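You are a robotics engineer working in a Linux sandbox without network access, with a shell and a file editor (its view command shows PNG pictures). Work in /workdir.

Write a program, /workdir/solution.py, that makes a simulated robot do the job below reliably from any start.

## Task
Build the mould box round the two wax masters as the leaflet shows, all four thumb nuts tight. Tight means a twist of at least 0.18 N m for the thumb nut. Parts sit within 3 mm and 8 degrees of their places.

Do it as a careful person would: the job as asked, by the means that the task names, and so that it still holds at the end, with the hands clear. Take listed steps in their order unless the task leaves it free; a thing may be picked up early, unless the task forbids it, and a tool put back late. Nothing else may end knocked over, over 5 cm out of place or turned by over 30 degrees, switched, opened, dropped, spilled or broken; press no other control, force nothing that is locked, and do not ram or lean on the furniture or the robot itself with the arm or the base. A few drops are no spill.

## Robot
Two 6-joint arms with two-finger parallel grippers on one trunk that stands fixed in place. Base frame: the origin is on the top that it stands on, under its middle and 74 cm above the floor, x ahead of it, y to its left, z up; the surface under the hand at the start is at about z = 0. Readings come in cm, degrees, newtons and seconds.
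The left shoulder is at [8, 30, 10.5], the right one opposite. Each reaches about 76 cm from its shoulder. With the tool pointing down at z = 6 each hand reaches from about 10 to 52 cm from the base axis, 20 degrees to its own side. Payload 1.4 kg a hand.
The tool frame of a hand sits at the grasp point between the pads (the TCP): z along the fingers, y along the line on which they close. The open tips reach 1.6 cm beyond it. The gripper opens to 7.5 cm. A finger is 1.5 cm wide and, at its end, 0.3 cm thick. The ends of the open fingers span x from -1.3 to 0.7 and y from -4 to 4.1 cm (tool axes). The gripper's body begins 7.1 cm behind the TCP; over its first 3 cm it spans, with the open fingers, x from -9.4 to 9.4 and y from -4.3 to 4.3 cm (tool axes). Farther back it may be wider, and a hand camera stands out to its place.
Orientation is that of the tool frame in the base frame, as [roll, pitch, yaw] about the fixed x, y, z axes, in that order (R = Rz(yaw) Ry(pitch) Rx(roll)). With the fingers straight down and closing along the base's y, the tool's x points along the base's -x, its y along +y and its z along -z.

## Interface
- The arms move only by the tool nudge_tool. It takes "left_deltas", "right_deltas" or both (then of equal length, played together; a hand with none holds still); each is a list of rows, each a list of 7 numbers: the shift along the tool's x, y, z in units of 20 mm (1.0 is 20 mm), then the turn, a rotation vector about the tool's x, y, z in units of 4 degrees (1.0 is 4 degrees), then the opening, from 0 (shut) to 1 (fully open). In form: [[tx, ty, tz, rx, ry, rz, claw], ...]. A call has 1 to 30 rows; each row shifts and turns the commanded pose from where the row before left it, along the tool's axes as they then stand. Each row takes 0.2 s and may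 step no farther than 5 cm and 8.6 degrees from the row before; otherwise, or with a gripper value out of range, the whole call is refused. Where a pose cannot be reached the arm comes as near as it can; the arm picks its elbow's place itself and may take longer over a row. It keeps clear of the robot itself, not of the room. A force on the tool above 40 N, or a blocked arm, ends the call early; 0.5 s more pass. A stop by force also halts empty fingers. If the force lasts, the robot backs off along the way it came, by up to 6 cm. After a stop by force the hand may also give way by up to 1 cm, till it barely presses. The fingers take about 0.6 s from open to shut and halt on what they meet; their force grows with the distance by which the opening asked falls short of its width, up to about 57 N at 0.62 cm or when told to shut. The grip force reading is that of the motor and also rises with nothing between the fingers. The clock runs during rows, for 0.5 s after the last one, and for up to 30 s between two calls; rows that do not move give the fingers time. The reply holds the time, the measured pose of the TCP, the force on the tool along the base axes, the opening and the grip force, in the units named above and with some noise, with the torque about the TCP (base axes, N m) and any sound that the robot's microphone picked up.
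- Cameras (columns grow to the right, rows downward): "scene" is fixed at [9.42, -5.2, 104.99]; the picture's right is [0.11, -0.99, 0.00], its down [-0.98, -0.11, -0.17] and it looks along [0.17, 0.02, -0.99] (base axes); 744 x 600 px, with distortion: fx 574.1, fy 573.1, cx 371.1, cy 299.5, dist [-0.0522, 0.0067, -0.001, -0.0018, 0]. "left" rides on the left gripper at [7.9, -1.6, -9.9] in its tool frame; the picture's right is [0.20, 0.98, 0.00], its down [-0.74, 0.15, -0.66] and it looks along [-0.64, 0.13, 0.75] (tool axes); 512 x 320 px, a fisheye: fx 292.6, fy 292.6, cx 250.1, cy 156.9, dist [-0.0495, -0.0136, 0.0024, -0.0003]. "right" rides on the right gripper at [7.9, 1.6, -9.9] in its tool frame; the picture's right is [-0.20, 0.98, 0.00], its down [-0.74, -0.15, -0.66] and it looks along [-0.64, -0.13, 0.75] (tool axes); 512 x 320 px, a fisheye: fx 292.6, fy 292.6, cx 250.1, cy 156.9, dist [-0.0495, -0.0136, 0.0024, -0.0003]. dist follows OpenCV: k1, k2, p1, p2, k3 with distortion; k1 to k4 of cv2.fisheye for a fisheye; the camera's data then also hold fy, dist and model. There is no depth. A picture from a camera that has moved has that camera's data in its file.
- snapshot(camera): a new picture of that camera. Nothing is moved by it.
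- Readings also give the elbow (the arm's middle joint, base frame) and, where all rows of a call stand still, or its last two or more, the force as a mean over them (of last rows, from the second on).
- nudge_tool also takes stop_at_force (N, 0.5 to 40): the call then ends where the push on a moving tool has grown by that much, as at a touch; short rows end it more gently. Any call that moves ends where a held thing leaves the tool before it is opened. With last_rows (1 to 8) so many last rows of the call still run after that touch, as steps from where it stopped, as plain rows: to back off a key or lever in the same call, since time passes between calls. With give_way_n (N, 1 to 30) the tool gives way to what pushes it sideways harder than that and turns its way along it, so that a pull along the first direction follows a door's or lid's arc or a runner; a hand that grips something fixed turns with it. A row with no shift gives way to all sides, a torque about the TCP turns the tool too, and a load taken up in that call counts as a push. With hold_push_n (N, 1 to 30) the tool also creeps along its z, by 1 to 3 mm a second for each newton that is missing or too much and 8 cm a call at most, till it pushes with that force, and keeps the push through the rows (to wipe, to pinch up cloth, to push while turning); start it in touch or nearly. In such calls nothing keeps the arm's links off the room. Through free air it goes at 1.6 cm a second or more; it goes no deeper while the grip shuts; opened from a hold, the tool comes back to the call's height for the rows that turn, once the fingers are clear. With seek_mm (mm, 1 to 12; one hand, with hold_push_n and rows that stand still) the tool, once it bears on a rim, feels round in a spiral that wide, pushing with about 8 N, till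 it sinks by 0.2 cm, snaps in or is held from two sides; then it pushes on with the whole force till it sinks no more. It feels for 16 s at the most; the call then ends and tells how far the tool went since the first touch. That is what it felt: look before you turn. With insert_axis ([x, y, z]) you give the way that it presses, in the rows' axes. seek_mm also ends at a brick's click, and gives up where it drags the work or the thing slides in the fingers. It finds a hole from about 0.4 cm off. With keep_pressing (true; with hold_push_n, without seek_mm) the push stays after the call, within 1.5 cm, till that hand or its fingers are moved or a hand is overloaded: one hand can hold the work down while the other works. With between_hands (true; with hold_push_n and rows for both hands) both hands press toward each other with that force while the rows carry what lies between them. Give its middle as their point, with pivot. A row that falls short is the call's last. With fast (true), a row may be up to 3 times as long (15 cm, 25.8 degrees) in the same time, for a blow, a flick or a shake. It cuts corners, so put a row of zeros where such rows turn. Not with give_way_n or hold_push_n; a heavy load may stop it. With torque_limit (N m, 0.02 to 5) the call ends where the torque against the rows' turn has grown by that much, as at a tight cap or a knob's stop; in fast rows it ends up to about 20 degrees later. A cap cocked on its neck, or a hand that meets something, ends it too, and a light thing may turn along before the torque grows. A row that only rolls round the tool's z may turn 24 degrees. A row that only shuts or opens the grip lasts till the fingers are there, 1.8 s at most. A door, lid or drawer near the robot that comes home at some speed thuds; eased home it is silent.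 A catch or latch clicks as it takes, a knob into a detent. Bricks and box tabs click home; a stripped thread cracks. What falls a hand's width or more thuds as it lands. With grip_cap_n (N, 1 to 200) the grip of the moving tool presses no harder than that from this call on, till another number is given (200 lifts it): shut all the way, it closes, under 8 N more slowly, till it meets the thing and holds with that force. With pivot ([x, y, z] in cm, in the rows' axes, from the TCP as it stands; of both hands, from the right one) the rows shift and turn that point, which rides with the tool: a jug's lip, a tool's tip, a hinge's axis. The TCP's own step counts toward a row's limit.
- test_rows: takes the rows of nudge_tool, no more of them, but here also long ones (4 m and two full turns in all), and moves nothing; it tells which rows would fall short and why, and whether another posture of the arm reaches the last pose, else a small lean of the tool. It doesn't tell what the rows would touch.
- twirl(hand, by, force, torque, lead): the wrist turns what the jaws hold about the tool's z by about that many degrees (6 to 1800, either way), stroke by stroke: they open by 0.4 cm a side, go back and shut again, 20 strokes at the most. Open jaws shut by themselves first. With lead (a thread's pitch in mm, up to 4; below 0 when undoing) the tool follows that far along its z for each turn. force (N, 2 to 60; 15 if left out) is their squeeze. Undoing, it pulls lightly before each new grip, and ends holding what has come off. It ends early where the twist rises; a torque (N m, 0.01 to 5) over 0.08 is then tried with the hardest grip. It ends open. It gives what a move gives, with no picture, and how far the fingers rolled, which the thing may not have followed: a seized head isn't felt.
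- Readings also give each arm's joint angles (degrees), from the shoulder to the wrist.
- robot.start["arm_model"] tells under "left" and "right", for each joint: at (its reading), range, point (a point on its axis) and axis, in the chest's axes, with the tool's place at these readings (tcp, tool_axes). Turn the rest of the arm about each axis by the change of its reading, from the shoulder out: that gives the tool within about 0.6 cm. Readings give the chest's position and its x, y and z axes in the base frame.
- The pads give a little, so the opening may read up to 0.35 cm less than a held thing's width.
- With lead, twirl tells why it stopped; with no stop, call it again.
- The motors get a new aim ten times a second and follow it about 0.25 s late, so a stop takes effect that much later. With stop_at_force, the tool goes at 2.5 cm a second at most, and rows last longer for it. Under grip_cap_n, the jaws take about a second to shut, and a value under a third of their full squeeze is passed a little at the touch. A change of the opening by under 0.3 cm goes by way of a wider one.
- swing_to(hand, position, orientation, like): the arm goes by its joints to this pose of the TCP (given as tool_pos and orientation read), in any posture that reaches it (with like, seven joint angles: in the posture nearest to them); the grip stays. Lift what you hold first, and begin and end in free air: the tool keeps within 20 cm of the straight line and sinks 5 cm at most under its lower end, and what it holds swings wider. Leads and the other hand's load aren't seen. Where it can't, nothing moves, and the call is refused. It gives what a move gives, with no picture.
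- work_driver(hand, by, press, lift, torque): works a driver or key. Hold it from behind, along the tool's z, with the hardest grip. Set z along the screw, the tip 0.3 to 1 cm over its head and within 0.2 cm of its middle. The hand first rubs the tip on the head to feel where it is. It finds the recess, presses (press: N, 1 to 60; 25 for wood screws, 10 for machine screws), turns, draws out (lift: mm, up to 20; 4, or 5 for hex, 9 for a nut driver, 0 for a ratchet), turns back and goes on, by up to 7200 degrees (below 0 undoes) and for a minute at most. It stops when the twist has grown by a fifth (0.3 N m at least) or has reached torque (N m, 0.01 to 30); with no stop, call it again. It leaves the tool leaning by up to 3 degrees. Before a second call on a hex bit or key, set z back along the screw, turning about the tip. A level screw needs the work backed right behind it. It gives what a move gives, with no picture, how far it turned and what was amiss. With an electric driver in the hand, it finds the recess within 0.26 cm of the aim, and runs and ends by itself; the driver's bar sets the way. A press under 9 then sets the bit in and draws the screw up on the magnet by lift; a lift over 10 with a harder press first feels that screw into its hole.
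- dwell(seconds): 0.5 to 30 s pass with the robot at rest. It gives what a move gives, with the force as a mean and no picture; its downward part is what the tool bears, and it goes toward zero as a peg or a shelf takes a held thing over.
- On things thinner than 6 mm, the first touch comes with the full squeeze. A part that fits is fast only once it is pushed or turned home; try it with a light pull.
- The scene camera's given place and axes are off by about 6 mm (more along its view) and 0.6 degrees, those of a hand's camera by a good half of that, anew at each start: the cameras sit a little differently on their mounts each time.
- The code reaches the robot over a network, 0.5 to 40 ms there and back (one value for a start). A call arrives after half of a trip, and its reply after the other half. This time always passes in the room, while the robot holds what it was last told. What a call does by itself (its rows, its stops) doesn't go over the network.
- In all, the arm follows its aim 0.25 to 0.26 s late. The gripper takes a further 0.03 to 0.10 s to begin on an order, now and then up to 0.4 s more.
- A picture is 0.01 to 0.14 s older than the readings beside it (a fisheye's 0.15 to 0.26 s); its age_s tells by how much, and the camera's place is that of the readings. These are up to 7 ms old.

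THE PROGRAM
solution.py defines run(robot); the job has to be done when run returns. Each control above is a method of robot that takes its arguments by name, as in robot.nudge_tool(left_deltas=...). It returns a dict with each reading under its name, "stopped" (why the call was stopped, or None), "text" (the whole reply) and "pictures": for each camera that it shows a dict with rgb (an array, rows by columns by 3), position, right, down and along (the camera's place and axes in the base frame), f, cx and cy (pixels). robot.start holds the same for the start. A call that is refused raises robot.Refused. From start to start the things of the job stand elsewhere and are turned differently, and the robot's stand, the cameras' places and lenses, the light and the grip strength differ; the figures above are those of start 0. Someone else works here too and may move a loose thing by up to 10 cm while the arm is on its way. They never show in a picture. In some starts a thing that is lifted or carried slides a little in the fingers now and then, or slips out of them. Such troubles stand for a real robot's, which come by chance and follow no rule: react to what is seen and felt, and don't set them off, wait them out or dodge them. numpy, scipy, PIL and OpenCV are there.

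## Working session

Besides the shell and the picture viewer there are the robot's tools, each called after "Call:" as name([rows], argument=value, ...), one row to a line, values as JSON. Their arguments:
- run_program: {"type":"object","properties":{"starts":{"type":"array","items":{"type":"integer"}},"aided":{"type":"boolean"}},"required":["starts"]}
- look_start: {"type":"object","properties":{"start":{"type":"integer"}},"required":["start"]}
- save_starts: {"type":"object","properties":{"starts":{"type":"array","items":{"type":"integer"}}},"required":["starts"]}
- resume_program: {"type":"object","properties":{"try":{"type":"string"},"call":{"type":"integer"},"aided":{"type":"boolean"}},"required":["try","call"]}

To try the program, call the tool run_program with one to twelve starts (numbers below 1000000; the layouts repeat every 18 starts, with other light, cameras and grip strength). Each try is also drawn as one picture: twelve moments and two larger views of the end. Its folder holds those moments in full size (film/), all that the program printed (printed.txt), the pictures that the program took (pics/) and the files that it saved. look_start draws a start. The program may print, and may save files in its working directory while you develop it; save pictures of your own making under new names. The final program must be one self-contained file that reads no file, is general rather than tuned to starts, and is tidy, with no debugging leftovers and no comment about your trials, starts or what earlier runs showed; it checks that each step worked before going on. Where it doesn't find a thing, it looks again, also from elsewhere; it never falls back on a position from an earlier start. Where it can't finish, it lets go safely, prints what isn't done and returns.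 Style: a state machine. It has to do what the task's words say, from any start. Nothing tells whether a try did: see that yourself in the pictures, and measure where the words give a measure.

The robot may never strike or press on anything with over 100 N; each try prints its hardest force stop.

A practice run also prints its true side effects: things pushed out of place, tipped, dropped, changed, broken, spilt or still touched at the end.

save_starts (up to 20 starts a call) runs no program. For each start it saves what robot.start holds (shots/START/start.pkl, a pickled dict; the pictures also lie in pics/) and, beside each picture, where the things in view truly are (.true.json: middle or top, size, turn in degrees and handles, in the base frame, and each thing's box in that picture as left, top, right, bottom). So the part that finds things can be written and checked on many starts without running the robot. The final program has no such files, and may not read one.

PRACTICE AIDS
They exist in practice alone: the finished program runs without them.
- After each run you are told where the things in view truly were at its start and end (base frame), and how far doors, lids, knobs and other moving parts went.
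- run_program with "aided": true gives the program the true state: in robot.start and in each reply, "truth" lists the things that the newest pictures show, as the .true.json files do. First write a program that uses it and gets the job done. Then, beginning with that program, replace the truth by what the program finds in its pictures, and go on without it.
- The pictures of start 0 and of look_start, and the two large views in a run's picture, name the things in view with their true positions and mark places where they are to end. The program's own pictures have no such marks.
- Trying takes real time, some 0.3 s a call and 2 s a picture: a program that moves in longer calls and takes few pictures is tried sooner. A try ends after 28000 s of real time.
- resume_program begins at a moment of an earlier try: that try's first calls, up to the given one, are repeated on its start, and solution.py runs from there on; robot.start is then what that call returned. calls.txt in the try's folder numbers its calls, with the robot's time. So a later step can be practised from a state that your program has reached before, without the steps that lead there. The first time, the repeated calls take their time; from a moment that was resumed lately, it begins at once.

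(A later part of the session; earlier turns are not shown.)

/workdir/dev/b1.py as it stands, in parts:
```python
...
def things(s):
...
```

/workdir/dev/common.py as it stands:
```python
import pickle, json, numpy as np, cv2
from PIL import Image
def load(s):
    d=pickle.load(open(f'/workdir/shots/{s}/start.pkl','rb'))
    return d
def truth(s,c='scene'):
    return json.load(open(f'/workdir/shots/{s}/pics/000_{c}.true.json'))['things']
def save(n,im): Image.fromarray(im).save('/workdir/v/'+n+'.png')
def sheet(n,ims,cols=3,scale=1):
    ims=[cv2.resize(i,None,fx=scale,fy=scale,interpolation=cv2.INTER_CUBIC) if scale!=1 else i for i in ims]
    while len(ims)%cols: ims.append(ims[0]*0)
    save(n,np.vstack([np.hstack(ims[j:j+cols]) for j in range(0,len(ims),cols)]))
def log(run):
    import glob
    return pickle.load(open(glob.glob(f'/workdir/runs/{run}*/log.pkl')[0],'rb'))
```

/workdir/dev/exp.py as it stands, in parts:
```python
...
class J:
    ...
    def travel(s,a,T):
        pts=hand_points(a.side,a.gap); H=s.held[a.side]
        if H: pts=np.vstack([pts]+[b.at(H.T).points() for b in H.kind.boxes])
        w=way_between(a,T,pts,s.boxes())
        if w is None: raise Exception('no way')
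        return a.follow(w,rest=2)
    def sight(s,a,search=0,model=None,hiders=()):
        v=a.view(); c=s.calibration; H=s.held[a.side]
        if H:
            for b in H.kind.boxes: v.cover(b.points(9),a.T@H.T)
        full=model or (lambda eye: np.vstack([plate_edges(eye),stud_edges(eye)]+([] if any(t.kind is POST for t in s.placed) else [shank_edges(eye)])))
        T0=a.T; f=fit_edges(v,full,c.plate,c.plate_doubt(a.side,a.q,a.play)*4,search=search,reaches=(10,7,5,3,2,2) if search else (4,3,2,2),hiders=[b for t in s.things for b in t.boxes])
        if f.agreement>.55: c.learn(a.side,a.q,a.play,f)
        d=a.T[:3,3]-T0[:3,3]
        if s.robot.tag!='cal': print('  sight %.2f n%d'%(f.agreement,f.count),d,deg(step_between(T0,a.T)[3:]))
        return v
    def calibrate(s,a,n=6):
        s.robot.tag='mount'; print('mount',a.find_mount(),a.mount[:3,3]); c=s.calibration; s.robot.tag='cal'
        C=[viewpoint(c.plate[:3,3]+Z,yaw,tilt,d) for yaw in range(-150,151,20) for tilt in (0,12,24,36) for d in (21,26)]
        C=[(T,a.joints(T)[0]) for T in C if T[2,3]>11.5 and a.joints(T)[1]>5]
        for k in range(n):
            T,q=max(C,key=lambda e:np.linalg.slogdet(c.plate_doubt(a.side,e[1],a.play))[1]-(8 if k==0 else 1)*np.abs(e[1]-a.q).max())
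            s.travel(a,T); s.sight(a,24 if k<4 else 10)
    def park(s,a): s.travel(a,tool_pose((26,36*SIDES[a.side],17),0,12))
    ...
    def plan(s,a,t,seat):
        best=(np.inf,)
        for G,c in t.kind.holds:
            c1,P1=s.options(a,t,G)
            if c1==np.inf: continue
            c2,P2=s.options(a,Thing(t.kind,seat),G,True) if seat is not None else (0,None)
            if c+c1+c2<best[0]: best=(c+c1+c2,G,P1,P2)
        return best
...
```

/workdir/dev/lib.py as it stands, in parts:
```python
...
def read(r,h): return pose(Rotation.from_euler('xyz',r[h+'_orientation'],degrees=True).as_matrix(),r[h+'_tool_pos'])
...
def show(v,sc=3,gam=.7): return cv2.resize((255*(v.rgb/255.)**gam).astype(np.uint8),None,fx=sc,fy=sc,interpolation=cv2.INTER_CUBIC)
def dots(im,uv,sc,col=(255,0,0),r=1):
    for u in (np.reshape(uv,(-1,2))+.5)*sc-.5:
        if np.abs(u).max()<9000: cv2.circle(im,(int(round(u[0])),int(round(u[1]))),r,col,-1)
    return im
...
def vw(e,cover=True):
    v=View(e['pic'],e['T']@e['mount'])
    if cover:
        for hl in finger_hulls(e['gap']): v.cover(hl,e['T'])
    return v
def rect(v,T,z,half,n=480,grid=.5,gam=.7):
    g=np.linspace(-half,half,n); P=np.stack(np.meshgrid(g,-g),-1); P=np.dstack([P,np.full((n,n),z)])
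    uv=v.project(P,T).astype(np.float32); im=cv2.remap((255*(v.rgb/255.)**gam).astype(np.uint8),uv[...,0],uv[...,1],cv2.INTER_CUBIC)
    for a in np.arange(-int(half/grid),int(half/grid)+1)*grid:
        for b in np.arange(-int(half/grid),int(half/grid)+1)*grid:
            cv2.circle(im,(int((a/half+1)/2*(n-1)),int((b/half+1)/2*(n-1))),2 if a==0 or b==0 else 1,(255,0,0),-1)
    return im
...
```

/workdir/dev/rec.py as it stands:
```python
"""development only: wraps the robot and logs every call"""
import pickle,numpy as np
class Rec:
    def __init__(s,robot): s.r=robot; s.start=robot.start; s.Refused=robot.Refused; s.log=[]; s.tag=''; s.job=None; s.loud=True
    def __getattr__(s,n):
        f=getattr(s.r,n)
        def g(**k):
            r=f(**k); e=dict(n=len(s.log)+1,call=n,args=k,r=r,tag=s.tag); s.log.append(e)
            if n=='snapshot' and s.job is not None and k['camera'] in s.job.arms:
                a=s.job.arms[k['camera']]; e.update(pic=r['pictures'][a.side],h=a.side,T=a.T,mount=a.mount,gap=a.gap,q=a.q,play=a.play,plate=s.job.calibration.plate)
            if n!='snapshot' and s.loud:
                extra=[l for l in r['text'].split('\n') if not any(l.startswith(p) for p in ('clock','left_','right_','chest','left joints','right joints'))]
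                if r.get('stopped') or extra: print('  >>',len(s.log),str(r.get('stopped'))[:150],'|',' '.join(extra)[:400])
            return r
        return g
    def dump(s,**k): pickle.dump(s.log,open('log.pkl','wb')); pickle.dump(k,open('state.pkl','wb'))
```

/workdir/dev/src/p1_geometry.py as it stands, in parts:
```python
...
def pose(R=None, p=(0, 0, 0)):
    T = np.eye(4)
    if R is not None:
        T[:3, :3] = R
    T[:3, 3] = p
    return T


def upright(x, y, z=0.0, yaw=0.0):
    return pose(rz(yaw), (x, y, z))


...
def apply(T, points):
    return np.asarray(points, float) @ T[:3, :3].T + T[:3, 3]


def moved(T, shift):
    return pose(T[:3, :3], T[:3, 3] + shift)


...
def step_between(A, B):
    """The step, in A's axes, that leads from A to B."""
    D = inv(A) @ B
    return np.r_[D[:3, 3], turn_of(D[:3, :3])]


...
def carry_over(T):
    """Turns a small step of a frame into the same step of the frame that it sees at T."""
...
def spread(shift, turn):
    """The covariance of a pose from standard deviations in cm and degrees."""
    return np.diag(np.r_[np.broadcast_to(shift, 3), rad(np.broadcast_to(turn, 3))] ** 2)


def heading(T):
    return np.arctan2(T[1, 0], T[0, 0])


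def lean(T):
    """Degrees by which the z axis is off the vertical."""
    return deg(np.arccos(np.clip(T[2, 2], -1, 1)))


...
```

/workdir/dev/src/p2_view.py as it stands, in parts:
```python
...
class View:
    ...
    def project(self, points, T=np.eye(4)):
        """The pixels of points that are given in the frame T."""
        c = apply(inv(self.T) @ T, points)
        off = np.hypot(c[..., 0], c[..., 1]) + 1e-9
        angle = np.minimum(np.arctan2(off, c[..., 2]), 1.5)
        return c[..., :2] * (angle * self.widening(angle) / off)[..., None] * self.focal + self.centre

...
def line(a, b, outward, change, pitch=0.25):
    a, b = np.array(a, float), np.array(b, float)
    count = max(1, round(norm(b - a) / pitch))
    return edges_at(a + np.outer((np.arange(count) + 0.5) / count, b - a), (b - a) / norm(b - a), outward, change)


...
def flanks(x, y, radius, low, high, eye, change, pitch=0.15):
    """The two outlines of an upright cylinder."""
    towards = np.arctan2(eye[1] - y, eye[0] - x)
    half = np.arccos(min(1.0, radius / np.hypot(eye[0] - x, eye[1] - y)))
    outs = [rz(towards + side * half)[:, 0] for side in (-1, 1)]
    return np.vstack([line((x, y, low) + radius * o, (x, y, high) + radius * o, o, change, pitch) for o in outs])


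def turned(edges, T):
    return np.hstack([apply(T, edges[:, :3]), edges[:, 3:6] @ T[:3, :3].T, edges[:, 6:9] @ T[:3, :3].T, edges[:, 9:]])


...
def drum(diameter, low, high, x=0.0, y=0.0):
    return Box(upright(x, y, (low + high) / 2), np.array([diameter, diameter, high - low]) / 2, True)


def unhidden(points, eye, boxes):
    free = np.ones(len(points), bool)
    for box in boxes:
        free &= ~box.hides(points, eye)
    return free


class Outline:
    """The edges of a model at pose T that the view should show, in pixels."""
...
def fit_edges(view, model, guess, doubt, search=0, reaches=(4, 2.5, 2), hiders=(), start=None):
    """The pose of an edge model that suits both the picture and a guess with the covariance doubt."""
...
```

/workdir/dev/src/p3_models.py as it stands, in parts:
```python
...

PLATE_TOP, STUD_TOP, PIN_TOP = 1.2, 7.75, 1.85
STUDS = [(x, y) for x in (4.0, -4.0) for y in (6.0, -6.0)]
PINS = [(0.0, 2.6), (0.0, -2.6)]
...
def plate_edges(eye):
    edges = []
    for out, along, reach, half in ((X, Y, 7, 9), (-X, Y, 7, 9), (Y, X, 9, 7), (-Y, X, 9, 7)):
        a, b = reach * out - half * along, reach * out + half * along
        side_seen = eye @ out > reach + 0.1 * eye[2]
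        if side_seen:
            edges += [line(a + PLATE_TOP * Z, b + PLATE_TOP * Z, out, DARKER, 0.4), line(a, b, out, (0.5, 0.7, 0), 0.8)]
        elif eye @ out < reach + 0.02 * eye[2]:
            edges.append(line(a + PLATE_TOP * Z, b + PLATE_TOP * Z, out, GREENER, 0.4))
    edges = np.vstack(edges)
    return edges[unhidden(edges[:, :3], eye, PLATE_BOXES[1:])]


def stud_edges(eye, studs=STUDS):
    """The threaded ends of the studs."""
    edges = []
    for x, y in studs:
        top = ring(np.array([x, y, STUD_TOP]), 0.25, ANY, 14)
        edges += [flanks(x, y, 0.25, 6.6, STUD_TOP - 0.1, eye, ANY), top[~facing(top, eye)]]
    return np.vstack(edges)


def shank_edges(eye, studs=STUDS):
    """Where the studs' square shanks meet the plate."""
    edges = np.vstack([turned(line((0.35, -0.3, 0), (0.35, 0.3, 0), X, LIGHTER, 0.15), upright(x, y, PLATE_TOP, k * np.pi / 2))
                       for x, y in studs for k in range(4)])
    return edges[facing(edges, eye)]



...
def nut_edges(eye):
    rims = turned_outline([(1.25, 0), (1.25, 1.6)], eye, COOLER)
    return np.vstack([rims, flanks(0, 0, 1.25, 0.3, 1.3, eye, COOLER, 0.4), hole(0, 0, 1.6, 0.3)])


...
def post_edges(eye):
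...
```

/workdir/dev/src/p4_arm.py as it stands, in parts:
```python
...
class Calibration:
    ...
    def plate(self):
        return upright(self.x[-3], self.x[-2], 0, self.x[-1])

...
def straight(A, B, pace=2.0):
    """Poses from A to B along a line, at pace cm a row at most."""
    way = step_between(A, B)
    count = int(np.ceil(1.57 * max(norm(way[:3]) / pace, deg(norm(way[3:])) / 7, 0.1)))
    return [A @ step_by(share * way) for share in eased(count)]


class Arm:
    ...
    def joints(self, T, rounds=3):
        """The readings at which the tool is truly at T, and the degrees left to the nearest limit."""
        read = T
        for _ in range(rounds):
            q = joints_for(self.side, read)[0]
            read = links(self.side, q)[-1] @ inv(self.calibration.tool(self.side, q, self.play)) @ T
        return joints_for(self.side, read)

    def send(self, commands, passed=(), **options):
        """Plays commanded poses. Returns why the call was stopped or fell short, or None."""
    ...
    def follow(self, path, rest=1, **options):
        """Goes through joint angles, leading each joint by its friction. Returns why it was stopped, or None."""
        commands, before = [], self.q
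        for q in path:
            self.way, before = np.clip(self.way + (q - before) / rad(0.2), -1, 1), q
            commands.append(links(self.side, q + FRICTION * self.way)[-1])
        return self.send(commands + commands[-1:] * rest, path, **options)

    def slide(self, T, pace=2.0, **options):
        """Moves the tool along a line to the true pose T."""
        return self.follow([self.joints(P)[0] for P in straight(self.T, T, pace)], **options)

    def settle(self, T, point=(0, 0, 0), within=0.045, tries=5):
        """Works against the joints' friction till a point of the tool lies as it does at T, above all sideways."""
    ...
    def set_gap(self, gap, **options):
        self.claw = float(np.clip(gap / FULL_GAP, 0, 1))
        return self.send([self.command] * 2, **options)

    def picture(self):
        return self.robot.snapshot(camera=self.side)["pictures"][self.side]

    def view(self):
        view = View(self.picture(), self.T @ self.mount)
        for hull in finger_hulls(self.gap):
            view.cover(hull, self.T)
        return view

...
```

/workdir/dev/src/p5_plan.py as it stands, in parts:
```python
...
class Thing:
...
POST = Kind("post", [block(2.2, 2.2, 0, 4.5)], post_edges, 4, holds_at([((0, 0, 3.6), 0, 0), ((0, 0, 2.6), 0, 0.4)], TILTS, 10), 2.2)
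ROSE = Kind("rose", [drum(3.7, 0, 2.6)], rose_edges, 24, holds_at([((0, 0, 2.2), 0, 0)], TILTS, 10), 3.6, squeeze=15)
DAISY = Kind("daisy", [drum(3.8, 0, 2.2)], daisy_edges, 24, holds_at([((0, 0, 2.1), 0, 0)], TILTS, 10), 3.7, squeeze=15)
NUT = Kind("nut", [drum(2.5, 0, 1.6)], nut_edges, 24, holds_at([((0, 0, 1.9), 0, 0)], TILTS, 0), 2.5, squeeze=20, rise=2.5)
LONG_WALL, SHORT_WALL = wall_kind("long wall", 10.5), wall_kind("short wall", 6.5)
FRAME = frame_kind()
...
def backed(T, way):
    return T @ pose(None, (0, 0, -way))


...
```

```bash
cd /workdir/dev; cat > b6.py <<'E'
from common import *
from lib import *
L=[e for e in log('009') if 'pic' in e]
XZ=pose(rx(np.pi/2)); ims=[]
for i,(x,y,yaw) in ((22,None),) if 0 else ((16,(25.5,-9,-90)),(22,(25.5,-9,-90)),(27,(30,-14.5,0)),(45,(37,3.5,180))):
    v=vw(L[i]); ims.append(rect(v,upright(x,y,0,rad(yaw))@XZ,0,3,gam=.5))
sheet('a',ims,4)
print([t for t in truth(4) if 'plate' in t['name']])
E
python b6.py
```

```text
[{'name': 'mould box plate', 'centre': [32.5, -5.5, 4.1], 'size': [18.0, 14.0, 8.1], 'yaw': -90.0, 'tilt': 0, 'foot_top_z': [0.0, 8.1], 'box': [428, 308, 505, 381]}]
```

View /workdir/v/a.png

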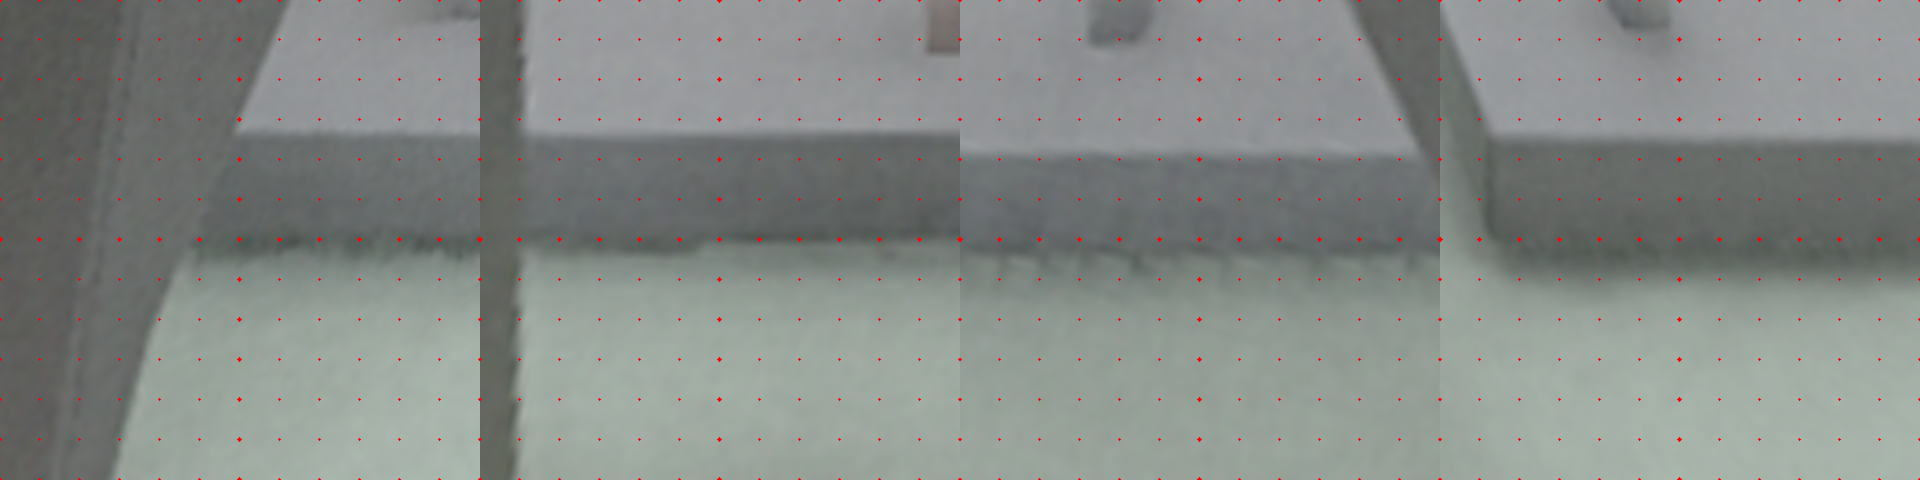

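```bash
cd /workdir/dev; sed -i 's/turned_outline(\[(1.25, 0), (1.25, 1.6)\]/turned_outline([(1.25, 0.55), (1.25, 1.6)]/; s/flanks(0, 0, 1.25, 0.3, 1.3/flanks(0, 0, 1.25, 0.7, 1.5/' src/p3_models.py
cat >> exp.py <<'E'
def fmt(T): return '%s tilt%s'%(T[:3,3],deg(T[:2,2]))
class K(J):
    def locate(s,a,t,search=10,v=None):
        v=v or a.view(); f=fit_edges(v,t.kind.edges,t.T,spread([.5,.5,.15],[.3,.3,3]),search=search,reaches=(5,3,2,2))
        print('  locate %.2f'%f.agreement,f.T[:3,3]-t.T[:3,3])
        if f.agreement>.4: t.T=upright(*f.T[:3,3],heading(f.T))
    def inhand(s,a,v):
        H=s.held[a.side]; A=carry_over(H.T)
        f=fit_edges(v,H.kind.edges,a.T@H.T,A@spread([.15,.05,.15],[.7,2,.7])@A.T,reaches=(5,3,2,2)); N=inv(a.T)@f.T
        d=step_between(np.eye(4),N@inv(H.T)); print('  inhand %.2f'%f.agreement,d[:3],deg(d[3:]))
        if f.agreement>.4: H.T=N
    def pick(s,a,t,seat):
        Kd=t.kind; cost,G,P,S=s.plan(a,t,seat); print(Kd.name,a.side,'cost %.1f tilt %d'%(cost,180-lean(G))); s.robot.tag=Kd.name+' hover'
        turn=inv(t.T)@P; T=P@G
        a.set_gap(Kd.width+Kd.room); s.travel(a,backed(T,6)); s.locate(a,t); T=t.T@turn@G
        a.slide(T); a.settle(T,within=.1,tries=2); s.robot.tag=Kd.name+' at'; s.locate(a,t,0); T=t.T@turn@G; a.settle(T,within=.1,tries=2)
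        H=inv(a.T)@t.T@turn; a.set_gap(0,grip_cap_n=Kd.squeeze); a.send([a.command]*4)
        print('  gap',a.gap,'force',a.reply[a.side+'_grasp_force'],'off',(H@G)[:3,3]); 
        D=H@G; H=pose(ry(np.arctan2(D[0,2],D[2,2])),[D[0,3],0,D[2,3]])@inv(G)
        s.things.remove(t); s.held[a.side]=Thing(Kd,H); s.robot.tag=Kd.name+' lifted'
        U=moved(a.T,2*Z); a.follow([a.joints(P)[0] for P in straight(a.T,U,1)+straight(U,backed(U,4))],rest=2); s.inhand(a,a.view())
        return S
    def hover(s,a,S,up):
        H=s.held[a.side]; s.robot.tag=H.kind.name+' over'
        s.travel(a,moved(S@inv(H.T),H.kind.rise*Z))
        if up!=H.kind.rise: a.slide(moved(S@inv(H.T),up*Z),rest=2)
        rel=inv(s.calibration.plate)@S; s.sight(a); s.inhand(a,a.view()); S=s.calibration.plate@rel
        n=len(s.robot.log); a.settle(moved(S@inv(H.T),up*Z),H.T[:3,3]); print('  settled',len(s.robot.log)-n,fmt(inv(S)@a.T@H.T)); return S
    def state(s,a,S,w):
        print('  ',w,fmt(inv(S)@a.T@s.held[a.side].T),a.reply[a.side+'_ft_force'],'gap',a.gap)
    def release(s,a,S):
        H=s.held[a.side]; s.robot.tag=H.kind.name+' down'; a.picture(); a.set_gap(H.kind.width+.9); s.held[a.side]=None
        t=Thing(H.kind,S); s.things.append(t); s.placed.append(t); a.slide(moved(a.T,H.kind.rise*Z),rest=2); s.robot.tag=H.kind.name+' placed'; a.picture()
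    def bring(s,a,t,seat,up):
        S=s.pick(a,t,s.calibration.plate@seat); S=s.hover(a,S,up); H=s.held[a.side]
        st=a.slide(moved(S@inv(H.T),-.6*Z),pace=.5,stop_at_force=8); s.state(a,S,'down')
        if (inv(S)@a.T@H.T)[2,3]>.3:
            s.robot.tag=H.kind.name+' stuck'; a.picture()
            a.send([a.command]*3,hold_push_n=10,seek_mm=4,insert_axis=(-a.read[2,:3]).tolist()); s.state(a,S,'seek')
        s.release(a,S)
E
python - <<'E'
s=open('rec.py').read()
s=s.replace("[:150]","[:60]").replace("plate=s.job.calibration.plate)","plate=s.job.calibration.plate,held=(lambda H:H and (H.kind.name,H.T))(s.job.held[a.side]),things=[(t.kind.name,t.T) for t in s.job.things])")
s=s.replace("if r.get('stopped') or extra:","extra=[l for l in extra if not l.startswith('stopped')]\n                if (r.get('stopped') and 'as much as' not in r['stopped']) or extra:")
open('rec.py','w').write(s)
E
cat > ../solution.py <<'E'
import sys; sys.path.insert(0,'/workdir/dev')
from exp import *
def run(robot):
    j=K(robot,0,(32.5,-5.5)); L,R=j.arms['left'],j.arms['right']
    try:
        for a in (L,R): j.calibrate(a); j.park(a)
        g=lambda K:[t for t in j.things if t.kind is K and t not in j.placed]
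        j.bring(R,g(ROSE)[0],upright(0,2.6,1.2),1.4)
        j.bring(R,g(DAISY)[0],upright(0,-2.6,1.2),1.4); j.park(R)
        for p in STUDS: j.bring(L,g(POST)[0],upright(*p,1.2),7.5)
    finally: j.robot.dump(x=j.calibration.x)
E
```

```text
(no output)
```

Call:
run_program(starts=[0])

```text
start 0: the program ran to its end; ended at 282 s after 179 calls; force stops 0; side effects: none; picture: runs/012_start0/film.png
truly, at the start (base frame, cm): red master rose middle [17.4, -8.1, 1.3], turned -2.0 degrees; yellow master daisy middle [12.5, -15.7, 1.1], turned 34.0 degrees; grooved post middle [17.3, 9.1, 2.3], turned -145.0 degrees; grooved post middle [45.5, 30.2, 2.3], turned -26.0 degrees; grooved post middle [21.4, 17.2, 2.3], turned 58.0 degrees; grooved post middle [33.0, 22.6, 2.3], turned 36.0 degrees; long amber wall middle [49.4, -28.6, 3.0], turned -95.0 degrees; long amber wall middle [45.2, -28.2, 3.0], turned -95.0 degrees; short amber wall middle [41.0, -27.8, 3.0], turned -95.0 degrees; short amber wall middle [36.8, -27.4, 3.0], turned -95.0 degrees; blue top frame middle [48.6, 5.7, 1.6], turned -89.0 degrees; thumb nut middle [25.0, 30.7, 0.8], turned 26.0 degrees; thumb nut middle [14.0, 21.5, 0.8], turned 131.0 degrees; thumb nut middle [28.6, 7.4, 0.8], turned -34.0 degrees; thumb nut middle [32.4, 14.2, 0.8], turned -156.0 degrees; wall rest middle [43.1, -28.0, 0.9], turned -95.0 degrees
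truly, at the end (base frame, cm): red master rose middle [32.5, -2.9, 2.9], turned -15.0 degrees; yellow master daisy middle [32.5, -8.1, 2.7], turned 92.0 degrees; grooved post middle [36.5, 0.5, 3.9], turned -90.0 degrees; grooved post middle [36.5, -11.5, 3.9], turned 0.0 degrees; grooved post middle [28.5, 0.5, 3.9], turned 90.0 degrees; grooved post middle [28.5, -11.5, 3.9], turned 0.0 degrees; long amber wall middle [49.4, -28.6, 3.0], turned -95.0 degrees; long amber wall middle [45.2, -28.2, 3.0], turned -95.0 degrees; short amber wall middle [41.0, -27.8, 3.0], turned -95.0 degrees; short amber wall middle [36.8, -27.4, 3.0], turned -95.0 degrees; blue top frame middle [48.6, 5.7, 1.6], turned -89.0 degrees; thumb nut middle [25.0, 30.7, 0.8], turned 26.0 degrees; thumb nut middle [32.4, 14.2, 0.8], turned -156.0 degrees; mould box plate middle [32.5, -5.5, 4.1], turned -90.0 degrees; wall rest middle [43.1, -28.0, 0.9], turned -95.0 degrees; frame rest middle [48.6, 5.7, 0.6], turned -89.0 degrees
  down [-0.21  0.02  1.11] tilt[ 0.5 -0.3] [-0.1, 0.2, 0.2] gap 3.56
  >> 52 None | the right tool went since the first touch: [-0.01, 0.01, -0.04]
   seek [-0.35  0.1   0.39] tilt[ 0.8  -0.88] [-1.9, -0.8, 9.8] gap 3.56
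daisy right cost 2.8 tilt 10
  locate 0.56 [-0.37  0.06  0.08]
  locate 0.53 [-0.15  0.13 -0.12]
  gap 3.7 force 15.9 off [-0.36 -0.22 -0.39]
  inhand 0.61 [-0.2   0.01  0.05] [ 0.12 -0.79 -0.03]
  sight 0.74 n149 [0.   0.   0.03] [-0.14  0.05  0.01]
  inhand 0.55 [-0.03 -0.   -0.08] [ 0.08  7.11 -0.  ]
  settled 5 [ 0.07 -0.01  1.32] tilt[ 0.38 -0.38]
   down [ 0.21 -0.12  0.77] tilt[ 0.26 -0.28] [-0.4, 0.5, 0.1] gap 3.7
  >> 81 None | the right tool went since the first touch: [-0.15, -0.1, -0.35]
   seek [ 0.13 -0.12  0.22] tilt[-2.34 -0.03] [-3.5, 0.3, 8.9] gap 3.7
post left cost 2.1 tilt 10
  locate 0.84 [-0.03  0.17 -0.13]
  locate 0.71 [ 0.02 -0.03 -0.05]
  gap 2.16 force 28.1 off [-0.02 -0.01  0.08]
  inhand 0.71 [-0.07 -0.01 -0.1 ] [ 0.13 -0.29  0.05]
  sight 0.89 n105 [-0.06  0.07  0.03] [ 0.08 -0.02 -0.02]
  inhand 0.68 [ 0.04 -0.   -0.05] [ 0.06 -0.17  0.  ]
  settled 5 [-0.12  0.12  7.1 ] tilt[ 0.47 -0.37]
   down [-0.01  0.06  0.17] tilt[-0.05  0.32] [-1.2, 0.7, 3.3] gap 2.16
post left cost 3.1 tilt 38
  locate 0.79 [-0.03  0.09 -0.1 ]
  locate 0.62 [ 0.01 -0.04  0.06]
  gap 2.13 force 25.7 off [-0.1  -0.01 -0.14]
  inhand 0.66 [ 0.02 -0.01  0.04] [-0.12  1.16  0.13]
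  sight 0.85 n87 [-0.   -0.03 -0.01] [ 0.02 -0.02 -0.03]
  inhand 0.74 [ 0.01 -0.    0.  ] [-0.1  -0.93  0.16]
  settled 5 [-0.13  0.07  7.31] tilt[ 0.22 -0.12]
   down [ 0.14 -0.01  0.05] tilt[-0.42 -0.1 ] [0.0, -0.8, 2.4] gap 2.13
post left cost 2.0 tilt 10
  locate 0.82 [ 0.04  0.13 -0.14]
  locate 0.50 [-0.03  0.   -0.08]
  gap 2.16 force 28.1 off [ 0.02  0.08 -0.04]
  inhand 0.63 [ 0.06  0.   -0.  ] [0.11 0.05 0.01]
  sight 0.79 n133 [-0.03 -0.05  0.  ] [-0.09 -0.05  0.04]
  inhand 0.65 [ 0.05 -0.01 -0.06] [-0.13 -0.11 -0.08]
  settled 4 [ 0.01 -0.03  7.45] tilt[0.04 0.06]
   down [-0.11  0.03  0.2 ] tilt[0.13 0.08] [0.6, 0.1, 5.4] gap 2.16
post left cost 2.2 tilt 19
  locate 0.83 [-0.11  0.22 -0.1 ]
  locate 0.78 [ 0.1  -0.09 -0.07]
  gap 2.16 force 27.9 off [-0.11  0.02 -0.03]
  inhand 0.89 [ 0.03 -0.01  0.02] [-0.02 -0.8   0.08]
  sight 0.81 n78 [-0.02  0.   -0.01] [-0.04  0.06  0.05]
  inhand 0.76 [ 0.01 -0.01 -0.03] [ 0.04 -0.03  0.04]
  settled 1 [0.01 0.01 7.62] tilt[ 0.01 -0.24]
   down [-0.09  0.    0.18] tilt[ 0.16 -0.47] [0.1, -0.7, 3.3] gap 2.16
```

```bash
cd /workdir/dev; python - <<'E'
s=open('src/p3_models.py').read()
s=s.replace("1.2, 7.75, 1.85","1.6, 8.13, 2.25").replace("line(a, b, out, (0.5, 0.7, 0), 0.8)]","line(a + 0.37 * Z, b + 0.37 * Z, out, (0.5, 0.7, 0), 0.8)]").replace("flanks(x, y, 0.25, 6.6,","flanks(x, y, 0.25, 7.0,")
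open('src/p3_models.py','w').write(s)
E
grep -v '^  *>>' ../runs/012_start0/printed.txt | head -9; cat > b7.py <<'E'
from common import *
from lib import *
import sys
KINDS={k.name:k for k in (ROSE,DAISY,POST,NUT,LONG_WALL,SHORT_WALL,FRAME)}
L=[e for e in log(sys.argv[1]) if 'pic' in e and any(w in e['tag'] for w in sys.argv[2].split(','))]
ims=[]
for e in L[int(sys.argv[3]):int(sys.argv[4])]:
    v=vw(e); im=show(v,1.5)
    if e['held']:
        o=Outline(v,KINDS[e['held'][0]].edges,e['T']@e['held'][1]); dots(im,o.uv,1.5,(255,0,255))
    dots(im,v.project([(*p,PIN_TOP) for p in PINS]+[(*p,STUD_TOP) for p in STUDS],e['plate']),1.5,(0,255,255),2)
    im=np.ascontiguousarray(im[:400,150:630]); cv2.putText(im,'%d %s'%(e['n'],e['tag']),(5,18),0,.6,(255,255,0),2); ims.append(im)
sheet('a',ims,4)
E
python b7.py 012 "lifted,over,stuck,down" 0 12
```

```text
mount True [  8.23  -1.71 -10.5 ]
mount True [ 7.65  1.44 -9.31]
rose right cost 2.5 tilt 10
  locate 0.63 [-0.17 -0.05  0.03]
  locate 0.63 [-0.07 -0.12  0.08]
  gap 3.56 force 14.8 off [0.02 0.08 0.01]
  inhand 0.74 [-0.2   0.05 -0.03] [ 0.05 -0.84 -0.01]
  sight 0.87 n138 [-0.04  0.15 -0.05] [ 0.13  0.03 -0.19]
  inhand 0.76 [ 0.09  0.03 -0.1 ] [ 0.19  0.54 -0.05]
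```

View /workdir/v/a.png

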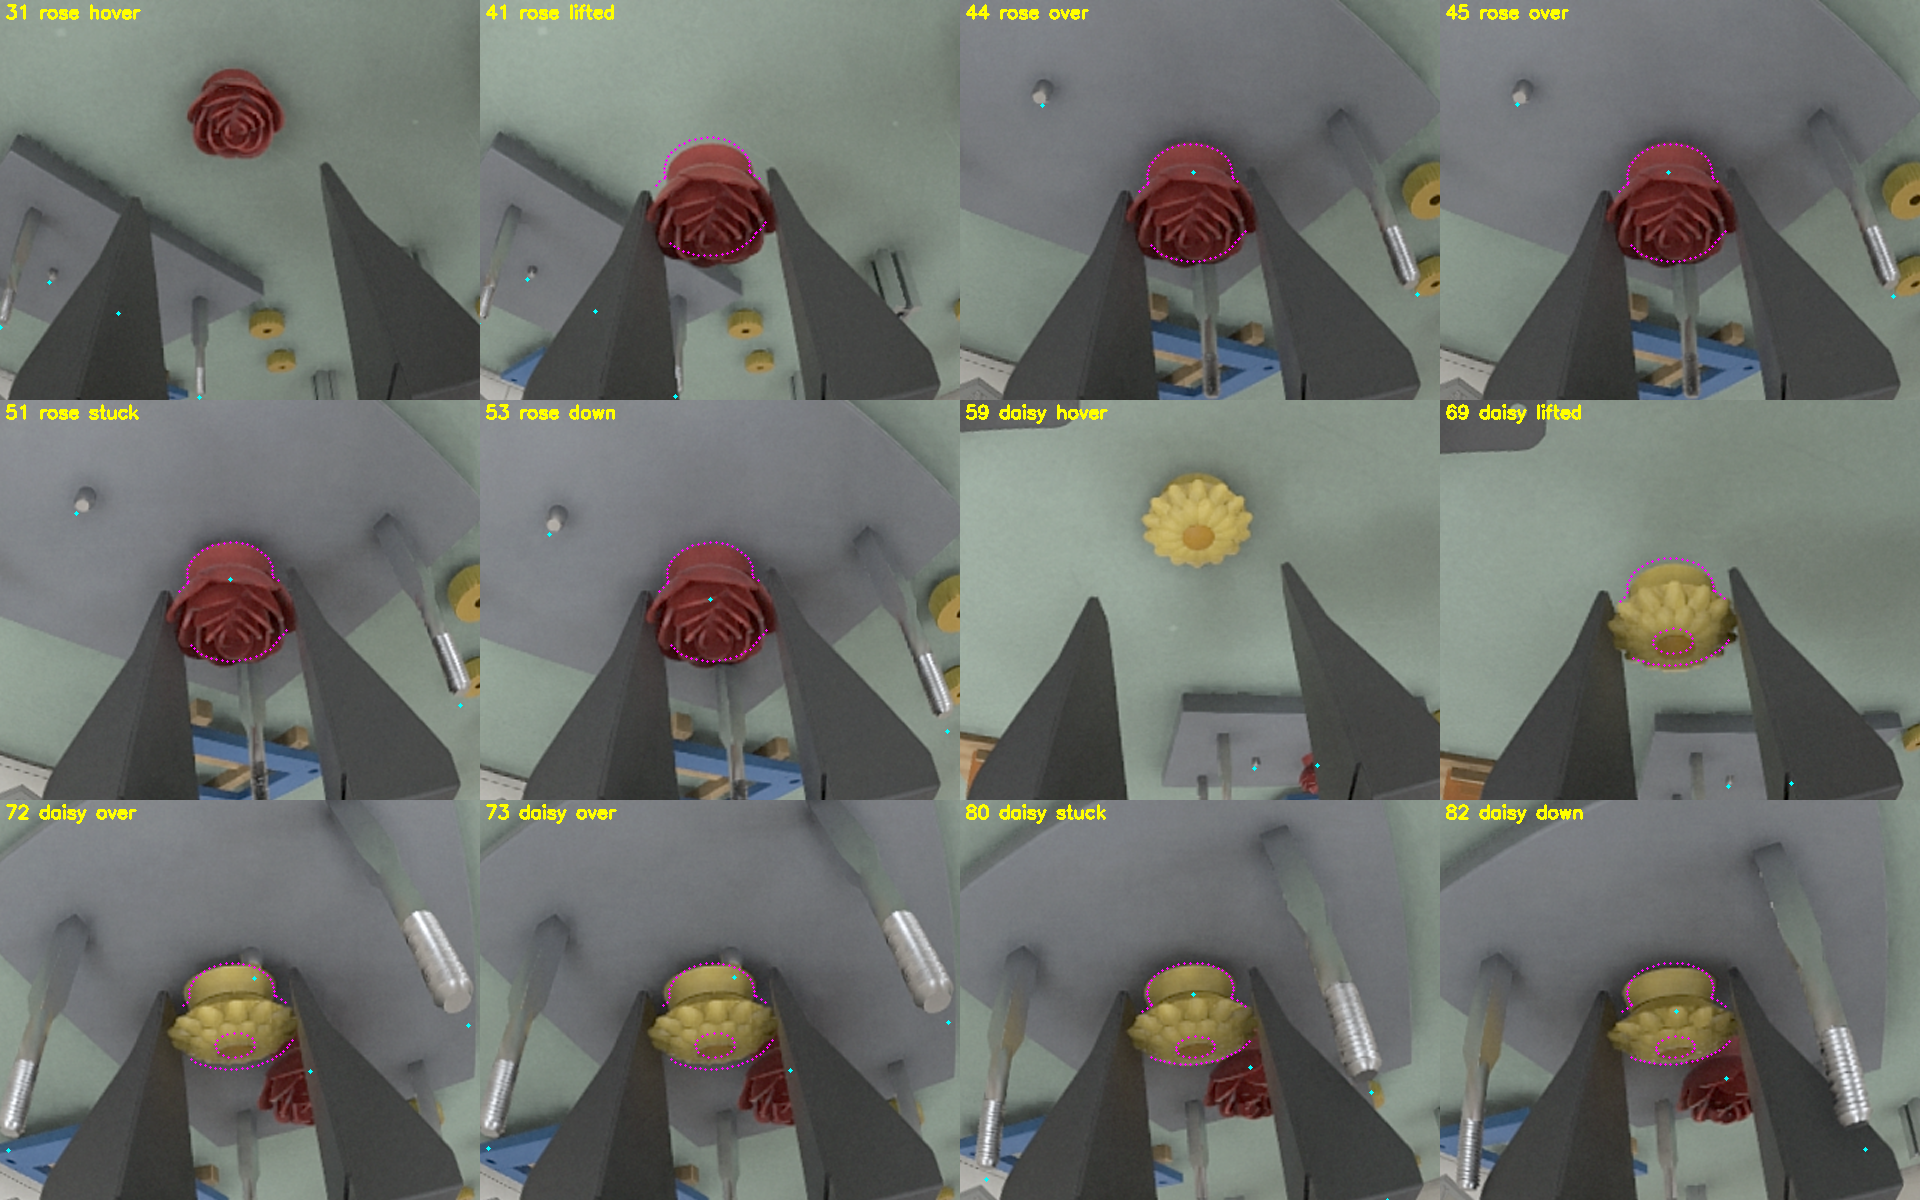

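```bash
cd /workdir/dev; python - <<'E'
s=open('exp.py').read()
s=s.replace("([] if any(t.kind is POST for t in s.placed) else [shank_edges(eye)])","s.extra(eye)")
s=s.replace("    def sight(s,","""    def extra(s,eye):
        ps=[t for t in s.placed if t.kind is POST]; out=[]
        for t in ps:
            T=inv(s.calibration.plate)@t.T; T=upright(*np.round(T[:2,3]),PLATE_TOP); e=turned(post_edges(apply(inv(T),eye)),T); out.append(e[unhidden(e[:,:3],eye,[drum(.6,6.1,STUD_TOP,*T[:2,3])])])
        return out if ps else [shank_edges(eye)]
    def save(s):
        r=s.robot; s.robot=None
        for a in s.arms.values(): a.robot=None
        for t in s.things+[h for h in s.held.values() if h]: t.kind=t.kind.name if t.kind.edges else t.kind
        n=r.base+len(r.log); pickle.dump(s,open('ckpt%d.pkl'%n,'wb')); s.attach(r); print('ckpt',n)
    def attach(s,r):
        s.robot=r; r.job=s
        for a in s.arms.values(): a.robot=r
        for t in s.things+[h for h in s.held.values() if h]: t.kind=KINDS.get(t.kind,t.kind)
    def sight(s,""",1)
s+='''
KINDS={k.name:k for k in (ROSE,DAISY,POST,NUT,LONG_WALL,SHORT_WALL,FRAME)}
def resume(robot,run,n):
    import glob
    j=pickle.load(open(glob.glob('/workdir/runs/%s*/ckpt%d.pkl'%(run,n))[0],'rb')); r=Rec(robot); r.base=n; j.attach(r); return j
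'''
s=s.replace("s.sight(a); s.inhand(a,a.view())","v=s.sight(a); s.inhand(a,a.view())")
s=s.replace("spread([.15,.05,.15],[.7,2,.7])","spread([.15,.05,.15],[.7,8 if H.kind in (ROSE,DAISY) else 2,.7])")
open('exp.py','w').write(s)
s=open('rec.py').read()
s=s.replace("s.loud=True","s.loud=True; s.base=0").replace("n=len(s.log)+1","n=s.base+len(s.log)+1").replace("print('  >>',len(s.log)","print('  >>',e['n']")
open('rec.py','w').write(s)
s=open('src/p5_plan.py').read()
s=s.replace("squeeze=15","squeeze=30")
open('src/p5_plan.py','w').write(s)
E
cat > ../solution.py <<'E'
import sys; sys.path.insert(0,'/workdir/dev')
from exp import *
def run(robot):
    j=K(robot,0,(32.5,-5.5)); L,R=j.arms['left'],j.arms['right']
    try:
        for a in (L,R): j.calibrate(a); j.park(a)
        g=lambda K:[t for t in j.things if t.kind is K and t not in j.placed]
        j.bring(R,g(ROSE)[0],upright(0,2.6,1.6),1.4)
        j.bring(R,g(DAISY)[0],upright(0,-2.6,1.6),1.4); j.park(R)
        for p in STUDS: j.bring(L,g(POST)[0],upright(*p,1.6),7.5)
        j.park(L); j.save()
        for y in (6,-6): j.bring(R,g(SHORT_WALL)[-1],upright(0,y,1.6),5.2)
        for x in (4,-4): j.bring(R,g(LONG_WALL)[-1],upright(x,0,1.6,np.pi/2),5.2)
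        j.save()
    finally: j.robot.dump(x=j.calibration.x)
E
```

```text
(no output)
```

Call:
run_program(starts=[0])

```text
start 0: the program crashed; ended at 299 s after 189 calls; force stops 1, the hardest at 40 N; side effects: mb wall is still touched; picture: runs/013_start0/film.png
truly, at the start (base frame, cm): red master rose middle [17.4, -8.1, 1.3], turned -2.0 degrees; yellow master daisy middle [12.5, -15.7, 1.1], turned 34.0 degrees; grooved post middle [17.3, 9.1, 2.3], turned -145.0 degrees; grooved post middle [45.5, 30.2, 2.3], turned -26.0 degrees; grooved post middle [21.4, 17.2, 2.3], turned 58.0 degrees; grooved post middle [33.0, 22.6, 2.3], turned 36.0 degrees; long amber wall middle [49.4, -28.6, 3.0], turned -95.0 degrees; long amber wall middle [45.2, -28.2, 3.0], turned -95.0 degrees; short amber wall middle [41.0, -27.8, 3.0], turned -95.0 degrees; short amber wall middle [36.8, -27.4, 3.0], turned -95.0 degrees; blue top frame middle [48.6, 5.7, 1.6], turned -89.0 degrees; thumb nut middle [25.0, 30.7, 0.8], turned 26.0 degrees; thumb nut middle [14.0, 21.5, 0.8], turned 131.0 degrees; thumb nut middle [28.6, 7.4, 0.8], turned -34.0 degrees; thumb nut middle [32.4, 14.2, 0.8], turned -156.0 degrees; wall rest middle [43.1, -28.0, 0.9], turned -95.0 degrees
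truly, at the end (base frame, cm): red master rose middle [33.5, -2.1, 3.3], turned -19.0 degrees; yellow master daisy middle [33.3, -6.6, 2.7], turned 91.0 degrees; grooved post middle [36.5, 0.5, 3.9], turned -90.0 degrees; grooved post middle [36.5, -11.5, 3.9], turned 0.0 degrees; grooved post middle [28.5, 0.5, 3.9], turned 90.0 degrees; grooved post middle [28.5, -11.5, 3.9], turned 0.0 degrees; long amber wall middle [49.4, -28.6, 3.0], turned -95.0 degrees; long amber wall middle [45.2, -28.2, 3.0], turned -95.0 degrees; short amber wall middle [41.0, -27.8, 3.0], turned -95.0 degrees; short amber wall middle [36.8, -28.8, 8.6], turned -94.0 degrees; blue top frame middle [48.6, 5.7, 1.6], turned -89.0 degrees; thumb nut middle [25.0, 30.7, 0.8], turned 26.0 degrees; thumb nut middle [14.0, 21.5, 0.8], turned 131.0 degrees; thumb nut middle [28.6, 7.4, 0.8], turned -34.0 degrees; thumb nut middle [32.4, 14.2, 0.8], turned -156.0 degrees; wall rest middle [43.1, -28.0, 0.9], turned -95.0 degrees
so far: 1, the hardest at 40 N
  >> 163 None | stops so far: 1, the hardest at 40 N
  >> 164 None | stops so far: 1, the hardest at 40 N
  gap 2.16 force 27.6 off [-0.09 -0.01 -0.07]
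  >> 165 None | stops so far: 1, the hardest at 40 N
  inhand 0.89 [-0.04 -0.01 -0.05] [-0.22 -0.28  0.17]
  >> 167 None | stops so far: 1, the hardest at 40 N
  sight 0.74 n184 [-0.01 -0.03 -0.01] [-0.03 -0.09  0.  ]
  inhand 0.71 [ 0.   -0.   -0.03] [0.   0.16 0.01]
  >> 170 None | stops so far: 1, the hardest at 40 N
  settled 1 [0.03 0.03 7.47] tilt[-0.1   0.18]
  >> 171 None | stops so far: 1, the hardest at 40 N
   down [-0.04 -0.06  0.11] tilt[-0.46 -0.05] [-0.1, -0.3, 4.4] gap 2.16
  >> 173 None | stops so far: 1, the hardest at 40 N
  >> 174 None | stops so far: 1, the hardest at 40 N
  >> 176 None | stops so far: 1, the hardest at 40 N
ckpt 176
short wall right cost 2.6 tilt 19
  >> 177 None | stops so far: 1, the hardest at 40 N
  >> 178 None | stops so far: 1, the hardest at 40 N
  locate 0.71 [-0.04 -0.1  -0.03]
  >> 180 None | stops so far: 1, the hardest at 40 N
  >> 181 None | stops so far: 1, the hardest at 40 N
  >> 182 None | stops so far: 1, the hardest at 40 N
  locate 0.76 [-0.   -0.04  0.03]
  >> 184 None | stops so far: 1, the hardest at 40 N
  >> 185 None | stops so far: 1, the hardest at 40 N
  >> 186 None | stops so far: 1, the hardest at 40 N
  >> 187 None | stops so far: 1, the hardest at 40 N
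  gap 0.32 force 34.7 off [-0.01 -0.09 -0.02]
  >> 188 None | stops so far: 1, the hardest at 40 N
  inhand 0.88 [ 0.04 -0.02  0.04] [ 0.11  0.01 -0.32]
Traceback (most recent call last):
  File "solution.py", line 12, in run
    for y in (6,-6): j.bring(R,g(SHORT_WALL)[-1],upright(0,y,1.6),5.2)
                     ~~~~~~~^^^^^^^^^^^^^^^^^^^^^^^^^^^^^^^^^^^^^^^^^^
  File "/workdir/dev/exp.py", line 105, in bring
    S=s.pick(a,t,s.calibration.plate@seat); S=s.hover(a,S,up); H=s.held[a.side]
                                              ~~~~~~~^^^^^^^^
  File "/workdir/dev/exp.py", line 95, in hover
    s.travel(a,moved(S@inv(H.T),H.kind.rise*Z))
    ~~~~~~~~^^^^^^^^^^^^^^^^^^^^^^^^^^^^^^^^^^^
  File "/workdir/dev/exp.py", line 19, in travel
    if w is None: raise Exception('no way')
                  ^^^^^^^^^^^^^^^^^^^^^^^^^
Exception: no way
```

```bash
cd /workdir/dev; sed -i "s/'chest','left joints'/'chest','stops so far','left joints'/" rec.py; grep -v 'None | stops so' ../runs/013_start0/printed.txt | head -30; python b7.py 013 "rose,daisy" 0 16
```

```text
mount True [  8.23  -1.71 -10.5 ]
mount True [ 7.65  1.43 -9.31]
rose right cost 2.5 tilt 10
  locate 0.61 [-0.    0.22  0.05]
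  locate 0.54 [-0.11 -0.11  0.22]
  gap 3.54 force 27.9 off [-0.02 -0.02 -0.13]
  inhand 0.70 [ 0.27  0.07 -0.26] [-0.11 -0.49  0.02]
  sight 0.83 n151 [-0.09  0.07 -0.04] [ 0.13  0.02 -0.15]
  inhand 0.78 [ 0.15  0.04 -0.2 ] [-0.    0.3   0.04]
  settled 2 [-0.02  0.04  1.39] tilt[0.26 0.06]
   down [-0.22  0.05  1.38] tilt[0.52 0.07] [-0.3, -0.3, 1.0] gap 3.54
  >> 49 None | the right tool went since the first touch: [0.09, 0.0, 0.0]
   seek [-0.11  0.16  1.24] tilt[-2.96 -0.7 ] [1.3, 0.7, 9.0] gap 3.54
daisy right cost 2.8 tilt 10
  locate 0.54 [-0.26  0.15  0.3 ]
  locate 0.57 [ 0.08  0.31 -0.  ]
  gap 3.67 force 28.1 off [ 0.05 -0.01 -0.  ]
  inhand 0.59 [ 0.18  0.02 -0.11] [-0.26  3.42  0.05]
  sight 0.77 n153 [-0.01 -0.05  0.04] [-0.11  0.15 -0.03]
  inhand 0.57 [ 0.15  0.02 -0.19] [-0.22 -0.22  0.07]
  settled 5 [ 0.95 -0.24  1.69] tilt[-2.37  0.64]
   down [ 0.99 -0.28  1.19] tilt[-2.14  0.66] [0.0, -0.1, -0.2] gap 3.67
  >> 78 None | the right tool went since the first touch: [0.07, 0.0, 0.05]
   seek [ 1.17 -0.24  0.46] tilt[-6.41  2.85] [0.2, 0.6, 7.7] gap 3.67
  >> 80 stopped in row 1 (right hand): the force on the tool passed  | stops so far: 1, the hardest at 40 N
post left cost 2.2 tilt 19
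  locate 0.83 [-0.06  0.05  0.1 ]
  locate 0.83 [0.12 0.04 0.07]
  gap 2.13 force 27.6 off [-0.03  0.07 -0.1 ]
  inhand 0.85 [ 0.23 -0.01  0.09] [-0.02 -0.27  0.15]
```

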